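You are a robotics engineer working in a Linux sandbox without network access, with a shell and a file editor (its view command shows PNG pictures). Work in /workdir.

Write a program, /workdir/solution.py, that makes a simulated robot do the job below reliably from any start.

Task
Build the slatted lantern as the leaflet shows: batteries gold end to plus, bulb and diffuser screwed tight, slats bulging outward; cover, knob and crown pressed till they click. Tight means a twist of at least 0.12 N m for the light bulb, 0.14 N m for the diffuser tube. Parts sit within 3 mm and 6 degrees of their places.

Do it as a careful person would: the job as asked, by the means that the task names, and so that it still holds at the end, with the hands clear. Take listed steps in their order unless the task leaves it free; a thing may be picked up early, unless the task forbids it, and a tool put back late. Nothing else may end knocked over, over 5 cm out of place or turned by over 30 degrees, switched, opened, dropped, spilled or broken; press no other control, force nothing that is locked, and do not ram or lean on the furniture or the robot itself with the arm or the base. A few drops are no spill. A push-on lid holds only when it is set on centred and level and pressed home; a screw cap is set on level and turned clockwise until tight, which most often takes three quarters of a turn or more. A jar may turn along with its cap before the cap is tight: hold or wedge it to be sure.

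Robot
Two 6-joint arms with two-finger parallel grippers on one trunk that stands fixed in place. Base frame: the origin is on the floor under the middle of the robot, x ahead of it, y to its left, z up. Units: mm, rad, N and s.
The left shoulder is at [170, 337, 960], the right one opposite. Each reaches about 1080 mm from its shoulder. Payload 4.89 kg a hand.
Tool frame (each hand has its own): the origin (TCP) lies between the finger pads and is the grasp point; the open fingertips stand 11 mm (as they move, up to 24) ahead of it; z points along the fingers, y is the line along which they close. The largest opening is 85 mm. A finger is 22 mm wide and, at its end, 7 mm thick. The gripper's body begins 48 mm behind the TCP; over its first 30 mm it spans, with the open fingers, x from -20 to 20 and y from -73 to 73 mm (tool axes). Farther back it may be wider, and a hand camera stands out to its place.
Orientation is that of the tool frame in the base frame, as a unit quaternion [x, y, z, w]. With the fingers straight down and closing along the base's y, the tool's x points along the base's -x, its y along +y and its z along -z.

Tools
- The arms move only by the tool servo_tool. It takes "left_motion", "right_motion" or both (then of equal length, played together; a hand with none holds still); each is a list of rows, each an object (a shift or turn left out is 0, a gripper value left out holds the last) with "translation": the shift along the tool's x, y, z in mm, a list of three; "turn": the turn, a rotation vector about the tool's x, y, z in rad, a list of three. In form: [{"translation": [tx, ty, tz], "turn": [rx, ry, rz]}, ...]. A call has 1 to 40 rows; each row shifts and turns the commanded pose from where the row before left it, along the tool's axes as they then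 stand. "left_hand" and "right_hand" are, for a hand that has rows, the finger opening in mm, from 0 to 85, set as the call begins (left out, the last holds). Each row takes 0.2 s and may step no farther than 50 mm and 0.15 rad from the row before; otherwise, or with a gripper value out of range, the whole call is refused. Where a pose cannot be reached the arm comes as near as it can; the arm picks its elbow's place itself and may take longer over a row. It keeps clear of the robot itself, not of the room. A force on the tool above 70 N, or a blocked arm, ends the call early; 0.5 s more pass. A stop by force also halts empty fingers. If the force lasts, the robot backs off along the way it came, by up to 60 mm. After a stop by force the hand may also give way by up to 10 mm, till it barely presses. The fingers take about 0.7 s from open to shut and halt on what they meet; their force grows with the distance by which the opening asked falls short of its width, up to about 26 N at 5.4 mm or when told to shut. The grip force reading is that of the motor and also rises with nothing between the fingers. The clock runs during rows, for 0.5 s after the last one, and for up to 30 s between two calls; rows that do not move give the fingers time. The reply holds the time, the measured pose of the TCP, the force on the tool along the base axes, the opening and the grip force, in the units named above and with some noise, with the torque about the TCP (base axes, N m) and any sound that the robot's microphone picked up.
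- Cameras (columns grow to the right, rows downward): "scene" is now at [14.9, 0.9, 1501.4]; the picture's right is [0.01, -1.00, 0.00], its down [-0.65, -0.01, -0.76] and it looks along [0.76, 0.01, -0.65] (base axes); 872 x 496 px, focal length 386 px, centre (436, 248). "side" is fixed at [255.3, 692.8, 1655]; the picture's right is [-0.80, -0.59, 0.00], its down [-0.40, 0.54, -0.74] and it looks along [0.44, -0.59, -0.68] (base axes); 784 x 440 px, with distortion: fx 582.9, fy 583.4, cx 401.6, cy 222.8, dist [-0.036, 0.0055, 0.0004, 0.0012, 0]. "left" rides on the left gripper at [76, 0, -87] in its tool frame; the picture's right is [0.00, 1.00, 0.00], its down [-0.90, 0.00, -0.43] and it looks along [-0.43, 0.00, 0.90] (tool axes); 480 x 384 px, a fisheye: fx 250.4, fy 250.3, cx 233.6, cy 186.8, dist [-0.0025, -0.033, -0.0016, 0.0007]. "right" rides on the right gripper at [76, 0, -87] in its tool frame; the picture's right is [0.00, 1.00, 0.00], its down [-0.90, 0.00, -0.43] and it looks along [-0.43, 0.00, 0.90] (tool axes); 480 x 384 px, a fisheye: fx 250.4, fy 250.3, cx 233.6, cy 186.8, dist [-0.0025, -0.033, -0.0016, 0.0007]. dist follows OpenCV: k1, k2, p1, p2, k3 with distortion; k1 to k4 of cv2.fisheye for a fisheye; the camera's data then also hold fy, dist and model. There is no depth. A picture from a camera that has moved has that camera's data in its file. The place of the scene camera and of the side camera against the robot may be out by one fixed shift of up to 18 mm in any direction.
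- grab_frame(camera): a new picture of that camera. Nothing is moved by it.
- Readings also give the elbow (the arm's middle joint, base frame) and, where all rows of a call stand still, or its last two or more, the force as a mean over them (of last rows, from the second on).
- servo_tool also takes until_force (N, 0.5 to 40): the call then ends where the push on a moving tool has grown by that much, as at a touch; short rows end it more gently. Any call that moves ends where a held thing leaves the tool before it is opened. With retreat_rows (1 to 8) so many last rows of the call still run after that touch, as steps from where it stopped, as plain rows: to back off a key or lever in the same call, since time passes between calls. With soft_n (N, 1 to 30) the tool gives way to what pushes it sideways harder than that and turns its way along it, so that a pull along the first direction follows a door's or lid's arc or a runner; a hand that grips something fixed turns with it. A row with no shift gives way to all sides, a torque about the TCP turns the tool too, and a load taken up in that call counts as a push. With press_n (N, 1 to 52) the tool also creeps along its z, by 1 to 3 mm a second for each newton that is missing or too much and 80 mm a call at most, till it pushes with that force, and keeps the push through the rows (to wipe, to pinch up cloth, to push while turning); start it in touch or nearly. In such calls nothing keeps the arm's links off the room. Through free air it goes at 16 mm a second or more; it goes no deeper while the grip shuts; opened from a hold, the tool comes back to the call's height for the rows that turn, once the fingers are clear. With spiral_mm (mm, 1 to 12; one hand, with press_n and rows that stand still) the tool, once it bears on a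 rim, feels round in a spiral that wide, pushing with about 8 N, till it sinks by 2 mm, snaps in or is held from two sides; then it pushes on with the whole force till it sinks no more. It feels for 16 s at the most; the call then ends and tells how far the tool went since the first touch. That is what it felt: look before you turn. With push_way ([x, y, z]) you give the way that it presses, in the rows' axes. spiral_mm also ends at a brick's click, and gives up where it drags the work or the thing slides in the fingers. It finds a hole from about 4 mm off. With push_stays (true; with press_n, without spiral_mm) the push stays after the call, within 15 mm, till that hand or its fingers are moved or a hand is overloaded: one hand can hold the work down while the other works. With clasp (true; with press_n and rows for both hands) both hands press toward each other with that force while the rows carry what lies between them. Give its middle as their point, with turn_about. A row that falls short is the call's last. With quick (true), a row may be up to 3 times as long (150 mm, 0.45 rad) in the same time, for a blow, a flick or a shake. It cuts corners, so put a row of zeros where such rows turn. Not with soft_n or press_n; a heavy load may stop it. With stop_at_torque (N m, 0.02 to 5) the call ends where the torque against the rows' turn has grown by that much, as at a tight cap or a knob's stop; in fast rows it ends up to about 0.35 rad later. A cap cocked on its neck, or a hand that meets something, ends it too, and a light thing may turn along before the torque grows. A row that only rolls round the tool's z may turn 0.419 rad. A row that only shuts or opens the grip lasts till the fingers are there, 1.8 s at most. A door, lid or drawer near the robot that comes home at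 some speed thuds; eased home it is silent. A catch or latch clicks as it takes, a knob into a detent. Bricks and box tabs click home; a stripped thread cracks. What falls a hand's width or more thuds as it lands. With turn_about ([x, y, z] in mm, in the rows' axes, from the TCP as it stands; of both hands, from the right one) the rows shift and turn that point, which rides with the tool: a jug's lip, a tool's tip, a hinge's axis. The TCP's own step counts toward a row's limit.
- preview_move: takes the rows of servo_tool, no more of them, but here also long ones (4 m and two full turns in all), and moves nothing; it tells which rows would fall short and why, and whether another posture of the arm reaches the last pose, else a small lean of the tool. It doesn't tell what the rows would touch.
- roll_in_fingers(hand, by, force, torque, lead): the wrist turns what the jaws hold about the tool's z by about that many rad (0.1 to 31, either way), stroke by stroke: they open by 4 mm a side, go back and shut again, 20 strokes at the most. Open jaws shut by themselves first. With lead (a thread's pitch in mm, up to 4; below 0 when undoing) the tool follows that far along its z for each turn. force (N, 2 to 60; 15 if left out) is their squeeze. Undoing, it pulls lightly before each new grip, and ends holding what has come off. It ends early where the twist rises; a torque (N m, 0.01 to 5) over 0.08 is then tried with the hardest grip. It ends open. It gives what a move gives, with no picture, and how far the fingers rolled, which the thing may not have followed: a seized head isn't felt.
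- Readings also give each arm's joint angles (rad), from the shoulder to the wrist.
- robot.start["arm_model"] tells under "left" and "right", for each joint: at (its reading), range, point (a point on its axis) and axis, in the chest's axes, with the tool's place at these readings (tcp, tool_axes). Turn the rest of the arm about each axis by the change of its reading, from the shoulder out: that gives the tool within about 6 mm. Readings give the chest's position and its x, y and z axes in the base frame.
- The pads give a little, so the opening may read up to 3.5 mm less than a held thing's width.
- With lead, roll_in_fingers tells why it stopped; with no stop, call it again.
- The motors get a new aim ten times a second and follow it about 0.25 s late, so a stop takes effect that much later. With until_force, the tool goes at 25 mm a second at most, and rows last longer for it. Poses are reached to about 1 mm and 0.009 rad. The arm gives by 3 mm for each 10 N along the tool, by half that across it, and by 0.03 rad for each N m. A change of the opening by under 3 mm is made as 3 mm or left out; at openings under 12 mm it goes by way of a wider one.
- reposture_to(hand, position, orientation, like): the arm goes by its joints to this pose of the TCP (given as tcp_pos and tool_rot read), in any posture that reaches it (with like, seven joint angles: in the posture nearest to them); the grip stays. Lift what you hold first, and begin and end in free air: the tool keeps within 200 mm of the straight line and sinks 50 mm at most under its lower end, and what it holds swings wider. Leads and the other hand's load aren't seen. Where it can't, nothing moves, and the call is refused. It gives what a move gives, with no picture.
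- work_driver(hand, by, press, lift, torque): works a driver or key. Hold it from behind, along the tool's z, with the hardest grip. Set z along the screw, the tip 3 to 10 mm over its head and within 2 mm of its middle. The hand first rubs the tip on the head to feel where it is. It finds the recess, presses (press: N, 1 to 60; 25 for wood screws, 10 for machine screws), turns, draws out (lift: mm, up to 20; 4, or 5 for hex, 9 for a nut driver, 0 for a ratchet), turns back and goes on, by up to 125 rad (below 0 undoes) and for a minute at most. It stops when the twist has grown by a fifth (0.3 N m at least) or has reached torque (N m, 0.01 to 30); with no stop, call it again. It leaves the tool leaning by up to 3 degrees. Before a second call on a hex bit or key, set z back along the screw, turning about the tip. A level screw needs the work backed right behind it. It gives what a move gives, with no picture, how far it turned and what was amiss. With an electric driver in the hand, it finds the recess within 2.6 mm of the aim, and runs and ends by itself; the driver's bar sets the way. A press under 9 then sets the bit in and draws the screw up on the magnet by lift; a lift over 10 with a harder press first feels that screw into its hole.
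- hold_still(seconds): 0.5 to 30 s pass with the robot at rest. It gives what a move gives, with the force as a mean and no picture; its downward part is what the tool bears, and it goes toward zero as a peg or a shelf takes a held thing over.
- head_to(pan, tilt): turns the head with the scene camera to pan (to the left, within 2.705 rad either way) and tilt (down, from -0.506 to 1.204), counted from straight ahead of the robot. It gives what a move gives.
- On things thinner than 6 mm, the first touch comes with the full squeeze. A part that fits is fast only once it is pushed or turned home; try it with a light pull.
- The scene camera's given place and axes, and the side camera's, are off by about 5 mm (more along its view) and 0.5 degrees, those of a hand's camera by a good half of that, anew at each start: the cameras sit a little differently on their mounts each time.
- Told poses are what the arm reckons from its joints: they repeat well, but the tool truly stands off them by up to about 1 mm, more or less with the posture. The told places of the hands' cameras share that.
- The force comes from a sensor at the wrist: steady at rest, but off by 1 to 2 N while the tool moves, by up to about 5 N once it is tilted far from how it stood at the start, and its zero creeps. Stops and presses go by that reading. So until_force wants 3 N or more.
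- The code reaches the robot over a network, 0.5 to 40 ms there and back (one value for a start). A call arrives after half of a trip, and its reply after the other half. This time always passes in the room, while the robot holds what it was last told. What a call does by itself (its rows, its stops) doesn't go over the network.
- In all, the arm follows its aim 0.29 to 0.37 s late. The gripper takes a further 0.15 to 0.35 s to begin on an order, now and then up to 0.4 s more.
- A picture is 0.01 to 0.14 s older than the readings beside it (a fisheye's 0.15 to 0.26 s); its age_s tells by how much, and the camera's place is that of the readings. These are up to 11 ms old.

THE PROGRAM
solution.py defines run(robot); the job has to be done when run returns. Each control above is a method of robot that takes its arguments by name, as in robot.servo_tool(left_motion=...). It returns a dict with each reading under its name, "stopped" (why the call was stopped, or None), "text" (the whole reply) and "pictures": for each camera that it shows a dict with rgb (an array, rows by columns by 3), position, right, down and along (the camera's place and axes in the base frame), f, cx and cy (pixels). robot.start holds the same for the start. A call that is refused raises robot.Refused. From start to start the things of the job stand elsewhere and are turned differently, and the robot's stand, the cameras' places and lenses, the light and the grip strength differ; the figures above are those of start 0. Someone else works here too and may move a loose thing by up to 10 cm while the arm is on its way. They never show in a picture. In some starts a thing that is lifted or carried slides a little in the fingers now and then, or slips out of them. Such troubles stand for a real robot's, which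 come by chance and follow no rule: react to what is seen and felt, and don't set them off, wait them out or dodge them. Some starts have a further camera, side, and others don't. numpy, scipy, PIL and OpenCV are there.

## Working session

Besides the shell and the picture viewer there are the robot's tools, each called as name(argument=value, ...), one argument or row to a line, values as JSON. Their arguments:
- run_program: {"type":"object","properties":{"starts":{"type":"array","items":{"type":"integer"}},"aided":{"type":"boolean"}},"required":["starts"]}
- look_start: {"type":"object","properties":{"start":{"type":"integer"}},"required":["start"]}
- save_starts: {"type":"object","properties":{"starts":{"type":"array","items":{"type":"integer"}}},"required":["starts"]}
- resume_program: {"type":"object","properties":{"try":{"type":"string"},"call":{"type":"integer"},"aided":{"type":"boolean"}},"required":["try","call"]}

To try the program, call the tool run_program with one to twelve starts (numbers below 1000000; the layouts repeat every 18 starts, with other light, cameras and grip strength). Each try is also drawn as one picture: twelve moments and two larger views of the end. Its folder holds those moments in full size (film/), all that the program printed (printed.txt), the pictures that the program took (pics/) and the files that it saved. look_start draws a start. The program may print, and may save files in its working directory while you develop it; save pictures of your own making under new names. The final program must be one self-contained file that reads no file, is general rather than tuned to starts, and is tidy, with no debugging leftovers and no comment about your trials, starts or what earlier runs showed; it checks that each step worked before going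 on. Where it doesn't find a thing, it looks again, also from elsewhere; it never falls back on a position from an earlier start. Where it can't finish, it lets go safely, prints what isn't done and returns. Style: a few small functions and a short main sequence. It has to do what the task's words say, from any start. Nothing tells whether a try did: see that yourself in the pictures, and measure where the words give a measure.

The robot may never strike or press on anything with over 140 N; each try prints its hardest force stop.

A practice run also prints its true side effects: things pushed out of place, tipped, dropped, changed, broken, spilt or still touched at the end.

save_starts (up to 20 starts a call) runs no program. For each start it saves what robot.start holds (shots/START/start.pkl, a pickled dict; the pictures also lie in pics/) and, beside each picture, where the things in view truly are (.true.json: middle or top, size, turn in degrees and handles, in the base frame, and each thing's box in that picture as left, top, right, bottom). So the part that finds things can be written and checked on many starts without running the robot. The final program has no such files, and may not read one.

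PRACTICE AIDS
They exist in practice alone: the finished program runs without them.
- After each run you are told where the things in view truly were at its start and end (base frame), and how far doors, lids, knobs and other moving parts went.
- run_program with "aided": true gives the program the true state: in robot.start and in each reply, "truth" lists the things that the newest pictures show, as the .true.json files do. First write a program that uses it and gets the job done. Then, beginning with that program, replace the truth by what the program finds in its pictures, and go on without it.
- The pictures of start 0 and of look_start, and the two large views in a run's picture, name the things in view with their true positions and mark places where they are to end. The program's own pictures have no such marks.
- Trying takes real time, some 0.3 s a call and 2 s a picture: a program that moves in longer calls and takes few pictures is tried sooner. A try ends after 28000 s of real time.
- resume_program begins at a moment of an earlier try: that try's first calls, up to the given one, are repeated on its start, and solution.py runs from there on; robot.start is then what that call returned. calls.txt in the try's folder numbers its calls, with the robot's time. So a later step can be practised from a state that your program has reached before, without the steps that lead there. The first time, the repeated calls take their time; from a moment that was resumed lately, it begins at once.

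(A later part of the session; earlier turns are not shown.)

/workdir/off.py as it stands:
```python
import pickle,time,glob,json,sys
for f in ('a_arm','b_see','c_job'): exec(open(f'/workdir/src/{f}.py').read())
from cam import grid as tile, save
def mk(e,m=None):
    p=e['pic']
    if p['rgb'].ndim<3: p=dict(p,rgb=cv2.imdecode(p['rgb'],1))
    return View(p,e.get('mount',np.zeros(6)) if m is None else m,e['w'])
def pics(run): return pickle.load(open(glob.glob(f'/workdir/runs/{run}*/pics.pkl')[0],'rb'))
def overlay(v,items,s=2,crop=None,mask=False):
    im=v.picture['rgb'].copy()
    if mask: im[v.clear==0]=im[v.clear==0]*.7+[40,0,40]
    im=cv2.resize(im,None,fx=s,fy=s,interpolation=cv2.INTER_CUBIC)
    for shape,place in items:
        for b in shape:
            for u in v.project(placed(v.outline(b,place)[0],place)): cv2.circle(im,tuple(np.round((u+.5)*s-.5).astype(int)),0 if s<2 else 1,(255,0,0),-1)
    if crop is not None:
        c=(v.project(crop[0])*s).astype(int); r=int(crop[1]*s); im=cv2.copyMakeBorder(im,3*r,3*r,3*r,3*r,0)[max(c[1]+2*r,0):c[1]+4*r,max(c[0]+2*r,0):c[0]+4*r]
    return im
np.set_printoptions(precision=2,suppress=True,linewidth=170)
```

```bash
cd /workdir && sed -n 421,900p src/c_job.py; cat src/dev.py; cat lg.sh
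```

```text
    let_go(arm, 11)
    job.fitted.append(('slat', spot))


def tube_top(job, arm):
    """The place of the fitted tube, by its upper end."""
    part, views = PARTS['tube'], []
    place = joined(job.base, at(part.seat * UP))
    arm.rise(1000)
    for aside in (-50, 0):
        arm.move(at(place[:3] + (0, aside, part.top + 70)), opening=85, rest=3)
        views.append(arm.look())
    share, place = best_fit(views, part.shape[:2], around(place, 3), (0, 1, 2), (3, 2, 1.5))
    if share < .5 or not measure_base(job, arm, views[1]):
        raise Trouble('the tube is not where it was')
    return place


def fit_crown(job):
    arm, part = job.right, PARTS['crown']
    axis, base = tube_top(job, arm), job.base
    spot = take_for_axis(job, 'crown')
    place = bring(job, arm, spot)
    if norm((job.base - base)[:2]) < 4:
        place[:2] = axis[:2]
    dip(arm, place, HOVER, 6, 4)
    click_home(job, arm, at(vec(place[:2], base[2] + part.seat)), 12)
    job.fitted.append(('crown', spot))


def within_reach(job, base, spots):
    """Whether the arms reach all these places of the TCP in the base's frame, with the fingers straight down."""
    places = [(arm, arm.wound(joined(base, spot))) for arm, spot in spots]
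    return all(arm.spare(place) > 12 and (arm is job.right or abs(place[3] - arm.azimuth(place)) < 2.98) for arm, place in places)


def draw_near(job, spots):
    """Draws the base toward the robot by its neck, as far as it takes to reach the spots."""
    arm = job.right
    if within_reach(job, job.base, spots):
        return
    goal = at(job.base[:3], nearest(0, job.base[3], PI / 5))
    while not within_reach(job, goal, spots) and placed((-28, 0, 0), goal)[0] > job.front - 50:
        goal[0] -= 4
    neck = 76 * UP
    arm.rise()
    arm.move(arm.leaning(at(job.base[:3] + neck, arm.azimuth(job.base))) + at(120 * UP), opening=46, rest=3)
    if not measure_base(job, arm, arm.look()):
        raise Trouble('the base is not where it was seen')
    arm.settle(arm.leaning(at(job.base[:3] + neck, arm.azimuth(job.base)), margin=16) + at(28 * UP))
    arm.shift(-28 * UP, step=5, rest=1, until_force=8)
    arm.grip(0)
    if abs(arm.opening - 26) > 2.5:
        raise Trouble('the fingers did not close on the socket')
    arm.move(joined(goal, joined(inverse(job.base), arm.aim)), step=8, rest=2)
    arm.grip(46)
    job.base = goal
    arm.move(arm.aim + at(100 * UP), rest=3)
    if not measure_base(job, arm, arm.look()):
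        find_base(job, arm)


def put_back(job, arm):
    """Sets what the hand holds down where it came from, and takes the hand clear."""
    arm.aim = arm.place
    if arm.held and abs(arm.opening - PARTS[arm.held.name].width) < 3:
        origin = arm.held.origin
        arm.shift(HOVER * UP, step=10)
        carry(job, arm, origin + at(36 * UP))
        arm.settle(hand_for(arm, origin + at(36 * UP)), arm.held.spot[:3])
        arm.shift(-39 * UP, step=1.2, until_force=4)
    arm.held = None
    arm.grip(min(arm.opening + 8, 85))
    arm.rise()


def attempt(job, arm, step, *details):
    """Does a step; after trouble it frees the hand, looks at the table anew and tries again."""
    for tries_left in (3, 2, 1, 0):
        try:
            return step(job, *details)
        except Trouble as trouble:
            print(f'{step.__name__}: {trouble}')
            put_back(job, arm)
            if not tries_left:
                raise
            if job.home is not None:
                find_base(job, arm)
                survey(job, arm)


def build(job):
    right, left = job.right, job.left
    right.park()
    attempt(job, left, calibrate, left)
    job.home = job.base
    survey(job, left)
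    left.park()
    attempt(job, right, calibrate, right)
    survey(job, right)
    xs = [thing.place[0] for thing in job.loose]
    job.front, job.middle = min(xs), np.mean(xs)
    attempt(job, right, draw_near, [(right, at(vec(xy, 85))) for xy in BAYS + [SHAFT]])
    for bay in BAYS:
        attempt(job, right, fit_battery, bay)
    attempt(job, right, fit_cap, 'knob', SHAFT)
    attempt(job, right, fit_cap, 'cover', HOLDER)
    attempt(job, right, draw_near, [(right, at(228 * UP))] + [(left, slat_spot(a) + at(169 * UP)) for a in SLOT_ANGLES])
    for step in (fit_ring, fit_bulb, fit_tube):
        attempt(job, right, step)
    right.park()
    for shade, angles in (('pale', SLOT_ANGLES[0::2]), ('dark', SLOT_ANGLES[1::2])):
        for angle in sorted(angles, key=lambda a: right.spare(joined(job.base, slat_spot(a)))):
            attempt(job, left, fit_slat, shade, angle)
    left.park()
    attempt(job, right, fit_crown)
    right.park()


def run(robot):
    job = Job(robot)
    try:
        build(job)
    except Trouble as trouble:
        print(f'Not done: {trouble}. Missing:', [name for name in PARTS if job.missing(name)])


# ---- development wrapper (not part of the final program)
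import pickle, time, traceback
np.set_printoptions(precision=2, suppress=True, linewidth=200)
LOG, PICS, TRUTH, CLOCK = open('log.txt', 'w'), [], [[]], [0, 0]
def say(*a): print(f'[{CLOCK[0]:.0f}s c{CLOCK[1]} p{len(PICS)-1}]', *a, file=LOG, flush=True)
class Spy:
    def __init__(s, robot): s.r = robot; s.start = robot.start; s.Refused = robot.Refused
    def __getattr__(s, name):
        def call(**kw):
            r = getattr(s.r, name)(**kw); CLOCK[0] = r.get('time', CLOCK[0]); CLOCK[1] += 1
            if r.get('truth'): TRUTH[0] = r['truth']
            r.pop('truth', None)
            odd = {k: v for k, v in kw.items() if 'motion' not in k and '_hand' not in k}
            if name != 'grab_frame' and (r.get('stopped') and 'until_force' not in odd or r.get('heard') or odd and 'until_force' not in odd or 'out of reach' in r['text']):
                h = 'left' if 'left_motion' in kw or kw.get('hand') == 'left' else 'right'
                say('   ', name[:5], odd, vec(r[h + '_tcp_pos']), 'F', vec(r[h + '_wrist_force']), 'Tz', r[h + '_ft_torque'][2], 'w', r[h + '_opening'], (r.get('stopped') or '').split(': ')[-1][:36], r.get('heard') or '', 'OOR' * ('out of reach' in r['text']), r.get('fingers rolled', ''))
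            return r
        return call
def true_of(name, p):
    T = [t for t in TRUTH[0] if name in t['name'].split()[-1]]
    if not T: return ''
    t = min(T, key=lambda t: norm(vec(t['centre'][:2]) - p[:2])); return f"true {t['centre']} y{t['yaw']:.0f} t{t['tilt']}"
_look = Arm.look
def look(s):
    v = _look(s); PICS.append(dict(pic=dict(v.picture, rgb=cv2.imencode('.png', v.picture['rgb'])[1]), mount=s.mount.copy(), w=s.opening, place=s.place, held=s.held and tuple(s.held), truth=TRUTH[0], arm=s.name, base=JOB[0].base, fitted=list(JOB[0].fitted), loose=[tuple(t) for t in JOB[0].loose], caller=traceback.extract_stack()[-2].name)); return v
Arm.look = look
JOB = [None]
def wrap(name, after):
    f = globals()[name]
    def g(*a, **k):
        r = f(*a, **k); after(r, *a); return r
    g.__name__ = name; globals()[name] = g
wrap('calibrate', lambda r, job, arm: say('calibrated', arm.name, job.base[:4], arm.mount * [1, 1, 1, 100, 100, 100]))
wrap('survey', lambda r, job, arm, *a: say('survey', ' '.join(f'{sh[:1]}{n[:2]}{p[:2].round().astype(int)}' for n, sh, p in job.loose if ('slat' in n) == (arm.name == 'left'))))
wrap('measure_base', lambda r, job, arm, v: say('  base', job.base[:2], round(job.base[3], 4), f'{agreement([v], SLOTS + [SOCKET, PLATE], job.base):.2f}', '' if r else 'LOST'))
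wrap('find_base', lambda r, job, arm: say('find_base', job.base[:4]))
wrap('measure_part', lambda r, job, v, n, p: len(v) > 1 and say('  part', n, r[:5], f'{agreement(v[-1:], PARTS[n].shape, r):.2f}', true_of(n, r)))
def carried(r, job, arm, goal): say('  carried to z', round(placed(arm.held.spot[:3], arm.place)[2] - job.base[2]))
wrap('carry', carried)
wrap('dip', lambda r, arm, place, h, *a: say('  dip' if h < 5 else '  touch', (r - place[:3]).round(1), 'S' * bool(arm.stopped)))
wrap('tube_top', lambda r, job, arm: say('  tube top', r[:3] - job.base[:3]))
wrap('insert', lambda r, job, arm, *a: say('  sunk', round(r, 1)))
wrap('press', lambda r, arm, point, force: say('  pressed', force, 'off', round(r, 1)))
for n in ('fit_battery', 'fit_cap', 'fit_ring', 'fit_bulb', 'fit_tube', 'fit_slat', 'fit_crown', 'draw_near'):
    wrap(n, lambda r, job, *a, n=n: say('DONE', n, *[x for x in a if isinstance(x, (str, float))]))
_print = print
def print(*a, **k):
    _print(*a, **k)
    if 'file' not in k: say('!!', *a)
_init = Job.__init__
def init(s, robot): _init(s, robot); JOB[0] = s
Job.__init__ = init
_run = run
def run(robot):
    try: _run(Spy(robot))
    finally: pickle.dump(PICS, open('pics.pkl', 'wb'))
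#!/bin/sh
# lg.sh run_start from to [grep]
sed -n "${2:-1},${3:-9999}p" /workdir/runs/$1/log.txt | sed -e "s/the force on the tool changed by as/STOP/; s/servo {'until_force': \([0-9]*\)}/uf\1/; s/  */ /g; s/\.0\b//g; s/ 0\. 0\. \]/]/; s/ c[0-9]* / /" | grep -E "${4:-.}" | cut -c1-170
```

View /workdir/v/a.png

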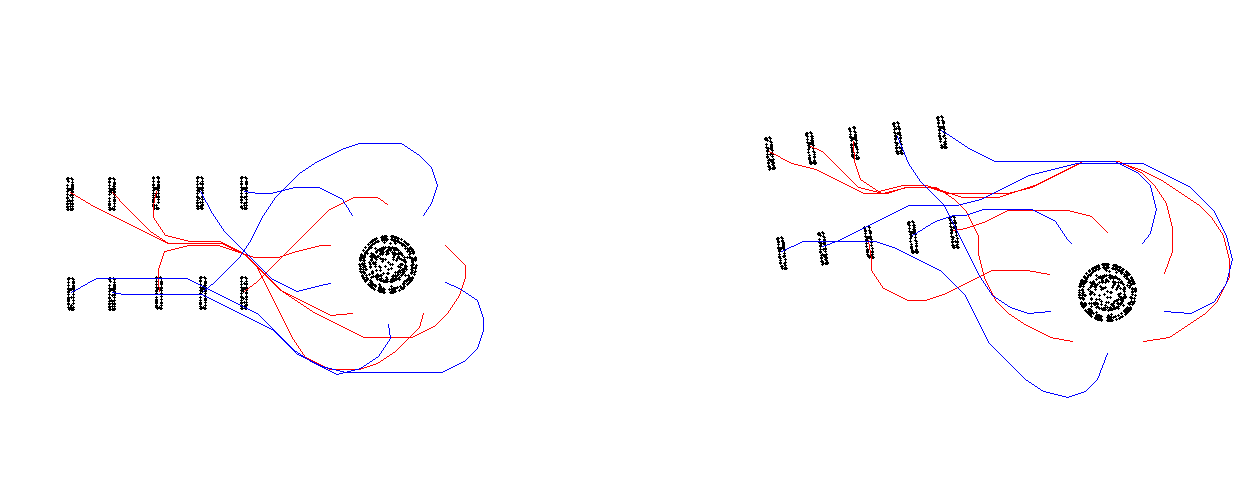

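```bash
cd /workdir; ls runs | tail -30
```

```text
002_start0
003_start1
004_start1
005_start1
006_start1
007_start1
008_start1
009_start1
010_start1
011_start1
012_start13
012_start2
012_start3
012_start5
013_start1
013_start3
013_start5
014_start1
015_start0
015_start10
015_start11
015_start12
015_start13
015_start14
015_start2
015_start4
015_start6
015_start7
015_start8
015_start9
```

run_program(
  starts=[0,3,6,9,10,11,15,16],
  aided=true,
)

```text
start 0: the program ran to its end; ended at 1559 s after 837 calls; force stops 0; side effects: none; picture: runs/016_start0/film.png
truly, at the start (base frame, mm): lantern base middle [834.0, 59.0, 773.0], turned -91.0 degrees; pale slat middle [860.0, 382.0, 816.0], turned 180.0 degrees; dark slat middle [860.0, 253.0, 816.0], turned 180.0 degrees; pale slat middle [860.0, 341.0, 816.0], turned 180.0 degrees; dark slat middle [860.0, 209.0, 816.0], turned 180.0 degrees; pale slat middle [860.0, 297.0, 816.0], turned 180.0 degrees; dark slat middle [760.0, 383.0, 816.0], turned 180.0 degrees; pale slat middle [760.0, 295.0, 816.0], turned 180.0 degrees; dark slat middle [760.0, 341.0, 816.0], turned 180.0 degrees; pale slat middle [760.0, 209.0, 816.0], turned 180.0 degrees; dark slat middle [760.0, 251.0, 816.0], turned 180.0 degrees; reflector ring middle [797.0, -131.0, 750.0], turned -89.0 degrees; lantern battery middle [784.0, -315.0, 751.0], turned -89.0 degrees; lantern battery middle [734.0, -316.0, 751.0], turned -89.0 degrees; battery cover middle [739.0, -219.0, 754.0], turned -89.0 degrees; dimmer knob middle [734.0, -132.0, 752.0], turned -89.0 degrees
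truly, at the end (base frame, mm): lantern base middle [766.0, 59.0, 773.0], turned -95.0 degrees; pale slat middle [739.0, 25.0, 831.0], turned -149.0 degrees; dark slat middle [841.0, 15.0, 831.0], turned -41.0 degrees; pale slat middle [746.0, 98.0, 831.0], turned 139.0 degrees; dark slat middle [848.0, 89.0, 831.0], turned 31.0 degrees; pale slat middle [806.0, -5.0, 832.0], turned -77.0 degrees; dark slat middle [768.0, -1.0, 831.0], turned -113.0 degrees; pale slat middle [818.0, 114.0, 831.0], turned 67.0 degrees; dark slat middle [731.0, 63.0, 831.0], turned 175.0 degrees; pale slat middle [856.0, 51.0, 831.0], turned -5.0 degrees; dark slat middle [780.0, 118.0, 831.0], turned 103.0 degrees; reflector ring middle [793.0, 57.0, 794.0], turned -95.0 degrees; lantern battery middle [697.0, 95.0, 768.0], turned -95.0 degrees; lantern battery middle [679.0, 96.0, 768.0], turned -95.0 degrees; battery cover middle [688.0, 95.0, 770.0], turned -95.0 degrees; dimmer knob middle [680.0, 17.0, 769.0], turned -5.0 degrees

start 3: the program ran to its end; ended at 1605 s after 843 calls; force stops 0; side effects: none; picture: runs/016_start3/film.png
truly, at the start (base frame, mm): lantern base middle [891.0, 52.0, 773.0], turned -93.0 degrees; pale slat middle [923.0, 373.0, 816.0], turned 178.0 degrees; dark slat middle [918.0, 244.0, 816.0], turned 178.0 degrees; pale slat middle [922.0, 332.0, 816.0], turned 178.0 degrees; dark slat middle [916.0, 200.0, 816.0], turned 178.0 degrees; pale slat middle [920.0, 288.0, 816.0], turned 178.0 degrees; dark slat middle [824.0, 378.0, 816.0], turned 178.0 degrees; pale slat middle [820.0, 290.0, 816.0], turned 178.0 degrees; dark slat middle [822.0, 336.0, 816.0], turned 178.0 degrees; pale slat middle [816.0, 204.0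, 816.0], turned 178.0 degrees; dark slat middle [818.0, 246.0, 816.0], turned 178.0 degrees; reflector ring middle [843.0, -130.0, 750.0], turned -90.0 degrees; lantern battery middle [829.0, -314.0, 751.0], turned -90.0 degrees; lantern battery middle [779.0, -314.0, 751.0], turned -90.0 degrees; battery cover middle [830.0, -205.0, 754.0], turned 87.0 degrees; dimmer knob middle [780.0, -130.0, 752.0], turned -90.0 degrees
truly, at the end (base frame, mm): lantern base middle [769.0, 51.0, 772.0], turned -95.0 degrees; pale slat middle [742.0, 16.0, 830.0], turned -149.0 degrees; dark slat middle [843.0, 7.0, 831.0], turned -41.0 degrees; pale slat middle [810.0, -13.0, 831.0], turned -77.0 degrees; dark slat middle [850.0, 81.0, 832.0], turned 31.0 degrees; pale slat middle [749.0, 90.0, 830.0], turned 139.0 degrees; dark slat middle [771.0, -9.0, 831.0], turned -113.0 degrees; pale slat middle [859.0, 43.0, 832.0], turned -5.0 degrees; dark slat middle [733.0, 54.0, 830.0], turned 175.0 degrees; pale slat middle [821.0, 106.0, 831.0], turned 67.0 degrees; dark slat middle [782.0, 110.0, 831.0], turned 103.0 degrees; reflector ring middle [796.0, 48.0, 793.0], turned -96.0 degrees; lantern battery middle [700.0, 86.0, 766.0], turned -95.0 degrees; lantern battery middle [682.0, 88.0, 766.0], turned -95.0 degrees; battery cover middle [691.0, 86.0, 768.0], turned 84.0 degrees; dimmer knob middle [684.0, 9.0, 767.0], turned -5.0 degrees

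start 6: the program ran to its end; ended at 1490 s after 822 calls; force stops 0; side effects: none; picture: runs/016_start6/film.png
truly, at the start (base frame, mm): lantern base middle [875.0, 3.0, 773.0], turned -86.0 degrees; pale slat middle [909.0, 329.0, 816.0], turned 175.0 degrees; dark slat middle [899.0, 200.0, 816.0], turned 176.0 degrees; pale slat middle [906.0, 288.0, 816.0], turned 176.0 degrees; dark slat middle [896.0, 157.0, 816.0], turned 176.0 degrees; pale slat middle [903.0, 244.0, 816.0], turned 176.0 degrees; dark slat middle [810.0, 337.0, 816.0], turned 175.0 degrees; pale slat middle [803.0, 250.0, 816.0], turned 175.0 degrees; dark slat middle [806.0, 296.0, 816.0], turned 176.0 degrees; pale slat middle [796.0, 164.0, 816.0], turned 176.0 degrees; dark slat middle [799.0, 206.0, 816.0], turned 175.0 degrees; reflector ring middle [843.0, -180.0, 750.0], turned -90.0 degrees; lantern battery middle [829.0, -364.0, 751.0], turned -90.0 degrees; lantern battery middle [779.0, -364.0, 751.0], turned -90.0 degrees; battery cover middle [785.0, -268.0, 754.0], turned -90.0 degrees; dimmer knob middle [780.0, -180.0, 752.0], turned -90.0 degrees
truly, at the end (base frame, mm): lantern base middle [761.0, 4.0, 772.0], turned -90.0 degrees; pale slat middle [737.0, -32.0, 830.0], turned -144.0 degrees; dark slat middle [768.0, 64.0, 831.0], turned 108.0 degrees; pale slat middle [737.0, 41.0, 830.0], turned 144.0 degrees; dark slat middle [839.0, 41.0, 831.0], turned 36.0 degrees; pale slat middle [807.0, -56.0, 831.0], turned -72.0 degrees; dark slat middle [725.0, 4.0, 830.0], turned 180.0 degrees; pale slat middle [807.0, 65.0, 831.0], turned 72.0 degrees; dark slat middle [767.0, -55.0, 831.0], turned -108.0 degrees; pale slat middle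 [851.0, 4.0, 832.0], turned 0.0 degrees; dark slat middle [839.0, -33.0, 831.0], turned -36.0 degrees; reflector ring middle [788.0, 5.0, 793.0], turned -90.0 degrees; lantern battery middle [689.0, 33.0, 766.0], turned -91.0 degrees; lantern battery middle [671.0, 33.0, 766.0], turned -91.0 degrees; battery cover middle [680.0, 33.0, 768.0], turned -90.0 degrees; dimmer knob middle [680.0, -45.0, 767.0], turned -1.0 degrees
fit_crown: the crown is not where it was seen

start 9: the program ran to its end; ended at 1699 s after 930 calls; force stops 0; side effects: none; picture: runs/016_start9/film.png
truly, at the start (base frame, mm): lantern base middle [818.0, -2.0, 773.0], turned -91.0 degrees; pale slat middle [874.0, 356.0, 816.0], turned -179.0 degrees; dark slat middle [877.0, 226.0, 816.0], turned -179.0 degrees; pale slat middle [875.0, 314.0, 816.0], turned -179.0 degrees; dark slat middle [878.0, 182.0, 816.0], turned -179.0 degrees; pale slat middle [876.0, 270.0, 816.0], turned -179.0 degrees; dark slat middle [774.0, 353.0, 816.0], turned -179.0 degrees; pale slat middle [776.0, 265.0, 816.0], turned -179.0 degrees; dark slat middle [775.0, 312.0, 816.0], turned -179.0 degrees; pale slat middle [778.0, 180.0, 816.0], turned -179.0 degrees; dark slat middle [777.0, 221.0, 816.0], turned -179.0 degrees; reflector ring middle [793.0, -180.0, 750.0], turned -90.0 degrees; lantern battery middle [779.0, -364.0, 751.0], turned -90.0 degrees; lantern battery middle [729.0, -364.0, 751.0], turned -90.0 degrees; battery cover middle [749.0, -265.0, 754.0], turned -54.0 degrees; dimmer knob middle [730.0, -180.0, 752.0], turned -90.0 degrees
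truly, at the end (base frame, mm): lantern base middle [752.0, -3.0, 773.0], turned -90.0 degrees; pale slat middle [729.0, -41.0, 831.0], turned -144.0 degrees; dark slat middle [761.0, 56.0, 831.0], turned 108.0 degrees; pale slat middle [730.0, 33.0, 831.0], turned 144.0 degrees; dark slat middle [831.0, 33.0, 831.0], turned 36.0 degrees; pale slat middle [800.0, -63.0, 831.0], turned -72.0 degrees; dark slat middle [718.0, -3.0, 831.0], turned 180.0 degrees; pale slat middle [800.0, 56.0, 831.0], turned 72.0 degrees; dark slat middle [761.0, -63.0, 831.0], turned -108.0 degrees; pale slat middle [844.0, -4.0, 831.0], turned 0.0 degrees; dark slat middle [832.0, -41.0, 831.0], turned -36.0 degrees; reflector ring middle [781.0, -4.0, 794.0], turned -90.0 degrees; lantern battery middle [680.0, 25.0, 768.0], turned -90.0 degrees; lantern battery middle [663.0, 25.0, 768.0], turned -90.0 degrees; battery cover middle [671.0, 25.0, 770.0], turned -90.0 degrees; dimmer knob middle [671.0, -53.0, 769.0], turned 13.0 degrees
fit_slat: the slat does not meet its mount
fit_slat: the slat is not where it was seen

start 10: the program ran to its end; ended at 1919 s after 1079 calls; force stops 0; side effects: none; picture: runs/016_start10/film.png
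truly, at the start (base frame, mm): lantern base middle [814.0, 60.0, 773.0], turned -91.0 degrees; pale slat middle [845.0, 394.0, 816.0], turned -172.0 degrees; dark slat middle [862.0, 266.0, 816.0], turned -172.0 degrees; pale slat middle [850.0, 353.0, 816.0], turned -172.0 degrees; dark slat middle [868.0, 222.0, 816.0], turned -172.0 degrees; pale slat middle [856.0, 309.0, 816.0], turned -172.0 degrees; dark slat middle [746.0, 380.0, 816.0], turned -172.0 degrees; pale slat middle [758.0, 293.0, 816.0], turned -172.0 degrees; dark slat middle [751.0, 339.0, 816.0], turned -172.0 degrees; pale slat middle [769.0, 208.0, 816.0], turned -172.0 degrees; dark slat middle [764.0, 249.0, 816.0], turned -172.0 degrees; reflector ring middle [792.0, -130.0, 750.0], turned -90.0 degrees; lantern battery middle [778.0, -314.0, 751.0], turned -90.0 degrees; lantern battery middle [728.0, -314.0, 751.0], turned -90.0 degrees; battery cover middle [734.0, -218.0, 754.0], turned -90.0 degrees; dimmer knob middle [729.0, -130.0, 752.0], turned -90.0 degrees
truly, at the end (base frame, mm): lantern base middle [770.0, 58.0, 773.0], turned -90.0 degrees; pale slat middle [747.0, 21.0, 831.0], turned -144.0 degrees; dark slat middle [937.0, 274.0, 766.0], turned 8.0 degrees; pale slat middle [748.0, 95.0, 831.0], turned 144.0 degrees; dark slat middle [850.0, 94.0, 831.0], turned 36.0 degrees; pale slat middle [817.0, -3.0, 831.0], turned -73.0 degrees; dark slat middle [777.0, -1.0, 832.0], turned -108.0 degrees; pale slat middle [818.0, 117.0, 831.0], turned 72.0 degrees; dark slat middle [779.0, 117.0, 831.0], turned 108.0 degrees; pale slat middle [861.0, 57.0, 831.0], turned 0.0 degrees; dark slat middle [849.0, 20.0, 831.0], turned -36.0 degrees; reflector ring middle [798.0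, 57.0, 794.0], turned -90.0 degrees; lantern battery middle [698.0, 87.0, 768.0], turned -90.0 degrees; lantern battery middle [681.0, 87.0, 768.0], turned -91.0 degrees; battery cover middle [689.0, 86.0, 770.0], turned -90.0 degrees; dimmer knob middle [689.0, 8.0, 769.0], turned -10.0 degrees
fit_slat: the slat does not go onto its mount
fit_slat: the slat is not to be seen
fit_slat: the slat is not to be seen
fit_slat: the slat is not to be seen
fit_slat: the slat is not to be seen
Not done: the slat is not to be seen. Missing: ['crown', 'slat']

start 11: the program ran to its end; ended at 1575 s after 862 calls; force stops 0; side effects: none; picture: runs/016_start11/film.png
truly, at the start (base frame, mm): lantern base middle [737.0, 47.0, 773.0], turned -92.0 degrees; pale slat middle [752.0, 401.0, 816.0], turned -177.0 degrees; dark slat middle [758.0, 271.0, 816.0], turned -177.0 degrees; pale slat middle [754.0, 359.0, 816.0], turned -177.0 degrees; dark slat middle [760.0, 227.0, 816.0], turned -177.0 degrees; pale slat middle [756.0, 315.0, 816.0], turned -177.0 degrees; dark slat middle [652.0, 396.0, 816.0], turned -177.0 degrees; pale slat middle [657.0, 308.0, 816.0], turned -177.0 degrees; dark slat middle [654.0, 355.0, 816.0], turned -177.0 degrees; pale slat middle [661.0, 223.0, 816.0], turned -177.0 degrees; dark slat middle [659.0, 264.0, 816.0], turned -177.0 degrees; reflector ring middle [693.0, -130.0, 750.0], turned -90.0 degrees; lantern battery middle [679.0, -314.0, 751.0], turned -90.0 degrees; lantern battery middle [629.0, -314.0, 751.0], turned -90.0 degrees; battery cover middle [662.0, -224.0, 754.0], turned -56.0 degrees; dimmer knob middle [630.0, -130.0, 752.0], turned -90.0 degrees
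truly, at the end (base frame, mm): lantern base middle [736.0, 47.0, 773.0], turned -92.0 degrees; pale slat middle [713.0, 9.0, 832.0], turned -146.0 degrees; dark slat middle [812.0, 5.0, 832.0], turned -38.0 degrees; pale slat middle [715.0, 84.0, 831.0], turned 142.0 degrees; dark slat middle [816.0, 81.0, 831.0], turned 34.0 degrees; pale slat middle [786.0, 105.0, 831.0], turned 70.0 degrees; dark slat middle [701.0, 48.0, 831.0], turned 177.0 degrees; pale slat middle [781.0, -15.0, 831.0], turned -74.0 degrees; dark slat middle [741.0, -13.0, 832.0], turned -110.0 degrees; pale slat middle [827.0, 43.0, 831.0], turned -2.0 degrees; dark slat middle [747.0, 106.0, 831.0], turned 106.0 degrees; reflector ring middle [764.0, 46.0, 794.0], turned -90.0 degrees; lantern battery middle [665.0, 78.0, 768.0], turned -93.0 degrees; lantern battery middle [647.0, 79.0, 768.0], turned -93.0 degrees; battery cover middle [656.0, 77.0, 770.0], turned -92.0 degrees; dimmer knob middle [653.0, 0.0, 769.0], turned -3.0 degrees

start 15: the program ran to its end; ended at 1525 s after 834 calls; force stops 0; side effects: none; picture: runs/016_start15/film.png
truly, at the start (base frame, mm): lantern base middle [836.0, 51.0, 773.0], turned -91.0 degrees; pale slat middle [853.0, 398.0, 816.0], turned -178.0 degrees; dark slat middle [859.0, 268.0, 816.0], turned -178.0 degrees; pale slat middle [855.0, 356.0, 816.0], turned -178.0 degrees; dark slat middle [860.0, 224.0, 816.0], turned -178.0 degrees; pale slat middle [857.0, 312.0, 816.0], turned -178.0 degrees; dark slat middle [754.0, 394.0, 816.0], turned -178.0 degrees; pale slat middle [757.0, 306.0, 816.0], turned -178.0 degrees; dark slat middle [755.0, 352.0, 816.0], turned -178.0 degrees; pale slat middle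 [760.0, 220.0, 816.0], turned -178.0 degrees; dark slat middle [759.0, 262.0, 816.0], turned -178.0 degrees; reflector ring middle [790.0, -133.0, 750.0], turned -90.0 degrees; lantern battery middle [775.0, -317.0, 751.0], turned -90.0 degrees; lantern battery middle [725.0, -317.0, 751.0], turned -90.0 degrees; battery cover middle [728.0, -242.0, 754.0], turned -90.0 degrees; dimmer knob middle [727.0, -133.0, 752.0], turned -90.0 degrees
truly, at the end (base frame, mm): lantern base middle [769.0, 50.0, 773.0], turned -91.0 degrees; pale slat middle [745.0, 14.0, 831.0], turned -145.0 degrees; dark slat middle [780.0, 111.0, 832.0], turned 107.0 degrees; pale slat middle [747.0, 88.0, 831.0], turned 143.0 degrees; dark slat middle [850.0, 84.0, 832.0], turned 35.0 degrees; pale slat middle [815.0, -11.0, 831.0], turned -73.0 degrees; dark slat middle [734.0, 51.0, 831.0], turned 179.0 degrees; pale slat middle [818.0, 109.0, 831.0], turned 71.0 degrees; dark slat middle [776.0, -10.0, 831.0], turned -109.0 degrees; pale slat middle [860.0, 48.0, 831.0], turned -1.0 degrees; dark slat middle [847.0, 12.0, 831.0], turned -37.0 degrees; reflector ring middle [797.0, 49.0, 794.0], turned -92.0 degrees; lantern battery middle [697.0, 81.0, 768.0], turned -91.0 degrees; lantern battery middle [680.0, 81.0, 768.0], turned -91.0 degrees; battery cover middle [688.0, 80.0, 770.0], turned -91.0 degrees; dimmer knob middle [687.0, 2.0, 769.0], turned -2.0 degrees

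start 16: the program ran to its end; ended at 1573 s after 845 calls; force stops 0; side effects: none; picture: runs/016_start16/film.png
truly, at the start (base frame, mm): lantern base middle [815.0, 55.0, 773.0], turned -95.0 degrees; pale slat middle [853.0, 391.0, 816.0], turned -176.0 degrees; dark slat middle [861.0, 262.0, 816.0], turned -176.0 degrees; pale slat middle [856.0, 349.0, 816.0], turned -176.0 degrees; dark slat middle [864.0, 218.0, 816.0], turned -176.0 degrees; pale slat middle [858.0, 305.0, 816.0], turned -176.0 degrees; dark slat middle [753.0, 384.0, 816.0], turned -176.0 degrees; pale slat middle [759.0, 297.0, 816.0], turned -176.0 degrees; dark slat middle [756.0, 343.0, 816.0], turned -176.0 degrees; pale slat middle [764.0, 211.0, 816.0], turned -176.0 degrees; dark slat middle [761.0, 253.0, 816.0], turned -176.0 degrees; reflector ring middle [797.0, -126.0, 750.0], turned -89.0 degrees; lantern battery middle [784.0, -310.0, 751.0], turned -89.0 degrees; lantern battery middle [734.0, -311.0, 751.0], turned -89.0 degrees; battery cover middle [742.0, -226.0, 754.0], turned 135.0 degrees; dimmer knob middle [734.0, -126.0, 752.0], turned -89.0 degrees
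truly, at the end (base frame, mm): lantern base middle [768.0, 54.0, 773.0], turned -91.0 degrees; pale slat middle [744.0, 17.0, 831.0], turned -145.0 degrees; dark slat middle [780.0, 114.0, 832.0], turned 107.0 degrees; pale slat middle [746.0, 91.0, 831.0], turned 143.0 degrees; dark slat middle [848.0, 89.0, 831.0], turned 35.0 degrees; pale slat middle [814.0, -7.0, 831.0], turned -74.0 degrees; dark slat middle [733.0, 56.0, 832.0], turned 179.0 degrees; pale slat middle [817.0, 112.0, 831.0], turned 71.0 degrees; dark slat middle [775.0, -6.0, 831.0], turned -109.0 degrees; pale slat middle [859.0, 51.0, 831.0], turned -1.0 degrees; dark slat middle [846.0, 15.0, 831.0], turned -37.0 degrees; reflector ring middle [796.0, 53.0, 794.0], turned -89.0 degrees; lantern battery middle [697.0, 84.0, 768.0], turned -91.0 degrees; lantern battery middle [679.0, 84.0, 768.0], turned -91.0 degrees; battery cover middle [688.0, 83.0, 770.0], turned 89.0 degrees; dimmer knob middle [686.0, 5.0, 769.0], turned -1.0 degrees
```

```bash
cd /workdir; cp -r src src_v2; python3 ev.py 016 2>&1 | cut -c1-200 | head -40; ./lg.sh 016_start10 1 9999 | grep -n '!!' 
```

```text
Traceback (most recent call last):
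  File "/workdir/ev.py", line 12, in <module>
    elif norm(h-ref)>2.6: out.append(f'p{k} slide {name} {(h-ref).round(1)} t{t["tilt"]}'); ref=h
              ~^~~~
TypeError: unsupported operand type(s) for -: 'float' and 'NoneType'
173:[1607s p81] !! fit_slat: the slat does not go onto its mount
197:[1801s p103] !! fit_slat: the slat is not to be seen
204:[1840s p117] !! fit_slat: the slat is not to be seen
211:[1879s p131] !! fit_slat: the slat is not to be seen
218:[1917s p145] !! fit_slat: the slat is not to be seen
219:[1919s p145] !! Not done: the slat is not to be seen. Missing: ['crown', 'slat']
```

```bash
cd /workdir && ./lg.sh 016_start0 1 9999 | grep -v '  base\| base \[' | head -120
```

```text
[9s p1] find_base [863.17 55.24 740. -0.03]
[25s p6] calibrated left [862.31 57.75 740.17 -0.02] [ 1.26 -0.1 -0.29 0.23 0.38 -0.63]
[34s p9] survey psl[770 297] psl[870 384] psl[870 340] psl[870 296] dsl[770 252] psl[770 209] dsl[770 340] dsl[870 252] dsl[770 384] dsl[870 207]
[43s p11] find_base [862.84 59.36 740.17 -0.03]
[59s p16] calibrated right [863.05 57.85 740.17 -0.02] [ 0.23 0.13 2.46 0.14 -0.16 -0.48]
[68s p19] survey ba[ 785 -315] ba[ 735 -316] kn[ 734 -132] co[ 740 -220] ri[ 797 -131] bu[ 864 -130] tu[ 938 -135] cr[ 901 -285]
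[68s p19] DONE draw_near
[87s p21] part battery [ 784.24 -315.5 744.17 4.72 0. ] 0.84 true [784, -315, 751] y-89 t9
[106s p21] carried to z 56
[122s p23] touch [ 0.5 0.5 -6.9] S
[137s p23] uf16 [763.5 88.3 798.3] F [-1.1 -1.4 10.4] Tz 0.04 w 0 snap 
[138s p23] pressed 16 off -1.7
[138s p23] DONE fit_battery
[155s p25] part battery [ 734.39 -316.06 744.17 4.71 0. ] 0.76 true [734, -316, 751] y-89 t9
[173s p25] carried to z 57
[195s p27] touch [ 0.1 0.4 -5.4] S
[208s p27] uf16 [745.5 88.8 798.3] F [-0.1 -1.8 13. ] Tz 0.04 w 0 snap 
[210s p27] pressed 16 off -1.7
[210s p27] DONE fit_battery
[219s p29] part knob [ 734.36 -131.9 744.17] 0.85 true [734, -132, 752] y-89 t0
[236s p29] carried to z 57
[258s p31] touch [-0.1 0.3 0. ] S
[269s p31] dip [ 0.3 0.4 -2. ] S
[281s p31] dip [ 0.3 0.1 -6. ] 
[283s p31] sunk 10.5
[298s p31] pressed 16 off 0.6
[310s p31] uf26 [752.2 10.8 801.5] F [-0.5 -0.8 2.9] Tz 0.03 w 0 STOP snap 
[311s p31] pressed 26 off -0.5
[311s p31] DONE fit_cap knob
[331s p33] part cover [ 739.62 -219.29 744.17 1.58 0. ] 0.94 true [739, -219, 754] y-89 t0
[349s p33] carried to z 61
[371s p35] touch [-0.6 0.6 0.1] S
[381s p35] dip [ 0.1 0.2 -6.9] 
[383s p35] sunk 10.7
[394s p35] pressed 16 off 0.9
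[402s p35] uf26 [754.2 89.4 803.8] F [-5.5 -4.3 21.9] Tz 0.04 w 0 snap 
[403s p35] pressed 26 off -0.7
[403s p35] DONE fit_cap cover
[425s p37] DONE draw_near
[437s p39] part ring [ 797.52 -130.99 744.17] 0.95 true [797, -131, 750] y-89 t0
[453s p39] carried to z 90
[470s p41] touch [ 0.2 -0.1 0. ] S
[482s p41] dip [ 0.2 0.7 -6.1] 
[485s p41] sunk 17.9
[487s p41] DONE fit_ring
[500s p43] part bulb [ 864.13 -130.45 744.17] 0.79 
[524s p43] carried to z 88
[546s p45] touch [0.1 0.1 0.1] S
[552s p45] dip [-0.2 1.2 -3. ] S
[566s p45] dip [-0.3 0.1 -7.1] S
[566s p45] sunk 7.1
[571s p45] servo {'press_n': 6} [792.7 57.2 852.4] F [-0.7 -3. 6.1] Tz 0.05 w 34.3 
[644s p45] roll_ {'hand': 'right', 'by': 16, 'force': 20, 'torque': 0.08, 'lead': 2.8} [792.4 57.2 848. ] F [ 0.2 -0.2 0.5] Tz 0.04 w 50.8 the twist at the wrist rose to 
[650s p45] servo {'press_n': 12, 'stop_at_torque': 0.2} [792.4 57.4 848.3] F [0.2 0. 1.2] Tz -0.19 w 34.9 the torque grew by the amount asked; 
[666s p45] pressed 4 off 0.1
[666s p45] DONE fit_bulb
[678s p47] part tube [ 938.73 -134.66 744.17 0.17 0. ] 0.89 
[696s p47] carried to z 136
[718s p49] touch [-1. -0.2 0.5] S
[730s p49] dip [ 0.6 -0.4 -5.7] 
[732s p49] sunk 17.8
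[803s p49] roll_ {'hand': 'right', 'by': 16, 'force': 20, 'torque': 0.08, 'lead': 3} [794. 56.6 889.8] F [ 0.2 -1. 0.3] Tz 0.04 w 68.9 the twist at the wrist rose to the 
[811s p49] servo {'press_n': 12, 'stop_at_torque': 0.2} [793.8 56.9 889.7] F [ 0.9 -0.2 1.2] Tz -0.23 w 55.6 the torque grew by the amount asked; 
[828s p49] pressed 4 off 0.2
[828s p49] DONE fit_tube
[840s p51] part slat [770.63 206.58 744.17 -0.03 -0.02] 0.89 true [760, 209, 816] y180 t1
[856s p51] carried to z 61
[870s p53] touch [0.9 0.1 2.9] S
[882s p53] dip [ 0.7 0.1 -7.1] 
[885s p53] sunk 15.8
[888s p53] DONE fit_slat pale 0
[902s p55] part slat [770.64 294.52 744.17 -0.02 -0. ] 0.83 true [760, 295, 815] y180 t0
[922s p55] carried to z 59
[941s p57] touch [ 0.3 -0.2 0.1] S
[952s p57] dip [ 0.1 0.5 -6.7] 
[955s p57] sunk 16
[958s p57] DONE fit_slat pale 1.2566370614359172
[970s p59] part slat [870.7 293.91 744.17 -0.03 -0.01] 0.92 true [860, 295, 815] y180 t0
[989s p59] carried to z 59
[1011s p61] touch [ 0. -0.4 -0.1] S
[1022s p61] dip [ 0.1 -0.2 -5.8] 
[1026s p61] sunk 16
[1028s p61] DONE fit_slat pale 5.026548245743669
[1037s p63] part slat [871.08 337.94 744.17 -0.03 -0. ] 0.91 true [860, 339, 815] y180 t0
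[1056s p63] carried to z 60
[1074s p65] touch [-0.2 -0.3 -0.3] S
[1086s p65] dip [-0.1 -0.1 -6.4] 
[1089s p65] sunk 16
[1092s p65] DONE fit_slat pale 2.5132741228718345
[1103s p67] part slat [871.25 381.71 744.17 -0.03 -0. ] 0.92 true [860, 383, 815] y180 t0
[1119s p67] carried to z 61
[1136s p69] touch [-0.4 0.2 -0.3] S
[1147s p69] dip [ 0.2 0.1 -6.3] 
[1150s p69] sunk 15.9
[1153s p69] DONE fit_slat pale 3.7699111843077517
[1166s p71] part slat [870.42 204.78 744.17 -0.04 -0.01] 0.79 true [860, 206, 815] y180 t0
[1186s p71] carried to z 59
[1199s p73] touch [ 0.4 -0.4 4.2] S
[1210s p73] dip [ 0.9 0.8 -5.5] 
[1214s p73] sunk 16.2
[1217s p73] DONE fit_slat dark 0.6283185307179586
[1230s p75] part slat [770.85 249.01 744.17 -0.04 -0.01] 0.83 true [760, 250, 815] y180 t0
[1248s p75] carried to z 60
[1268s p77] touch [ 0.8 -0. -0. ] S
[1276s p77] dip [-0.1 -0.1 -6.5] 
[1278s p77] sunk 15.9
[1281s p77] DONE fit_slat dark 1.8849555921538759
[1293s p79] part slat [870.39 248.53 744.17 -0.03 -0.01] 0.90 true [860, 250, 815] y180 t0
[1311s p79] carried to z 59
[1334s p81] touch [ 0.1 0.4 -0.2] S
[1345s p81] dip [-0.1 0.1 -6.5] 
[1348s p81] sunk 16
[1351s p81] DONE fit_slat dark 5.654866776461628
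[1363s p83] part slat [771.07 336.77 744.17 -0.04 -0.01] 0.83 true [760, 338, 815] y180 t0
[1381s p83] carried to z 60
[1402s p85] touch [ 0.6 -0.6 -0. ] S
[1410s p85] dip [ 0.2 0.2 -6.4] 
[1413s p85] sunk 16.1
[1416s p85] DONE fit_slat dark 3.141592653589793
[1427s p87] part slat [771.77 380.6 744.17 -0.03 -0.01] 0.86 true [761, 382, 815] y180 t0
```

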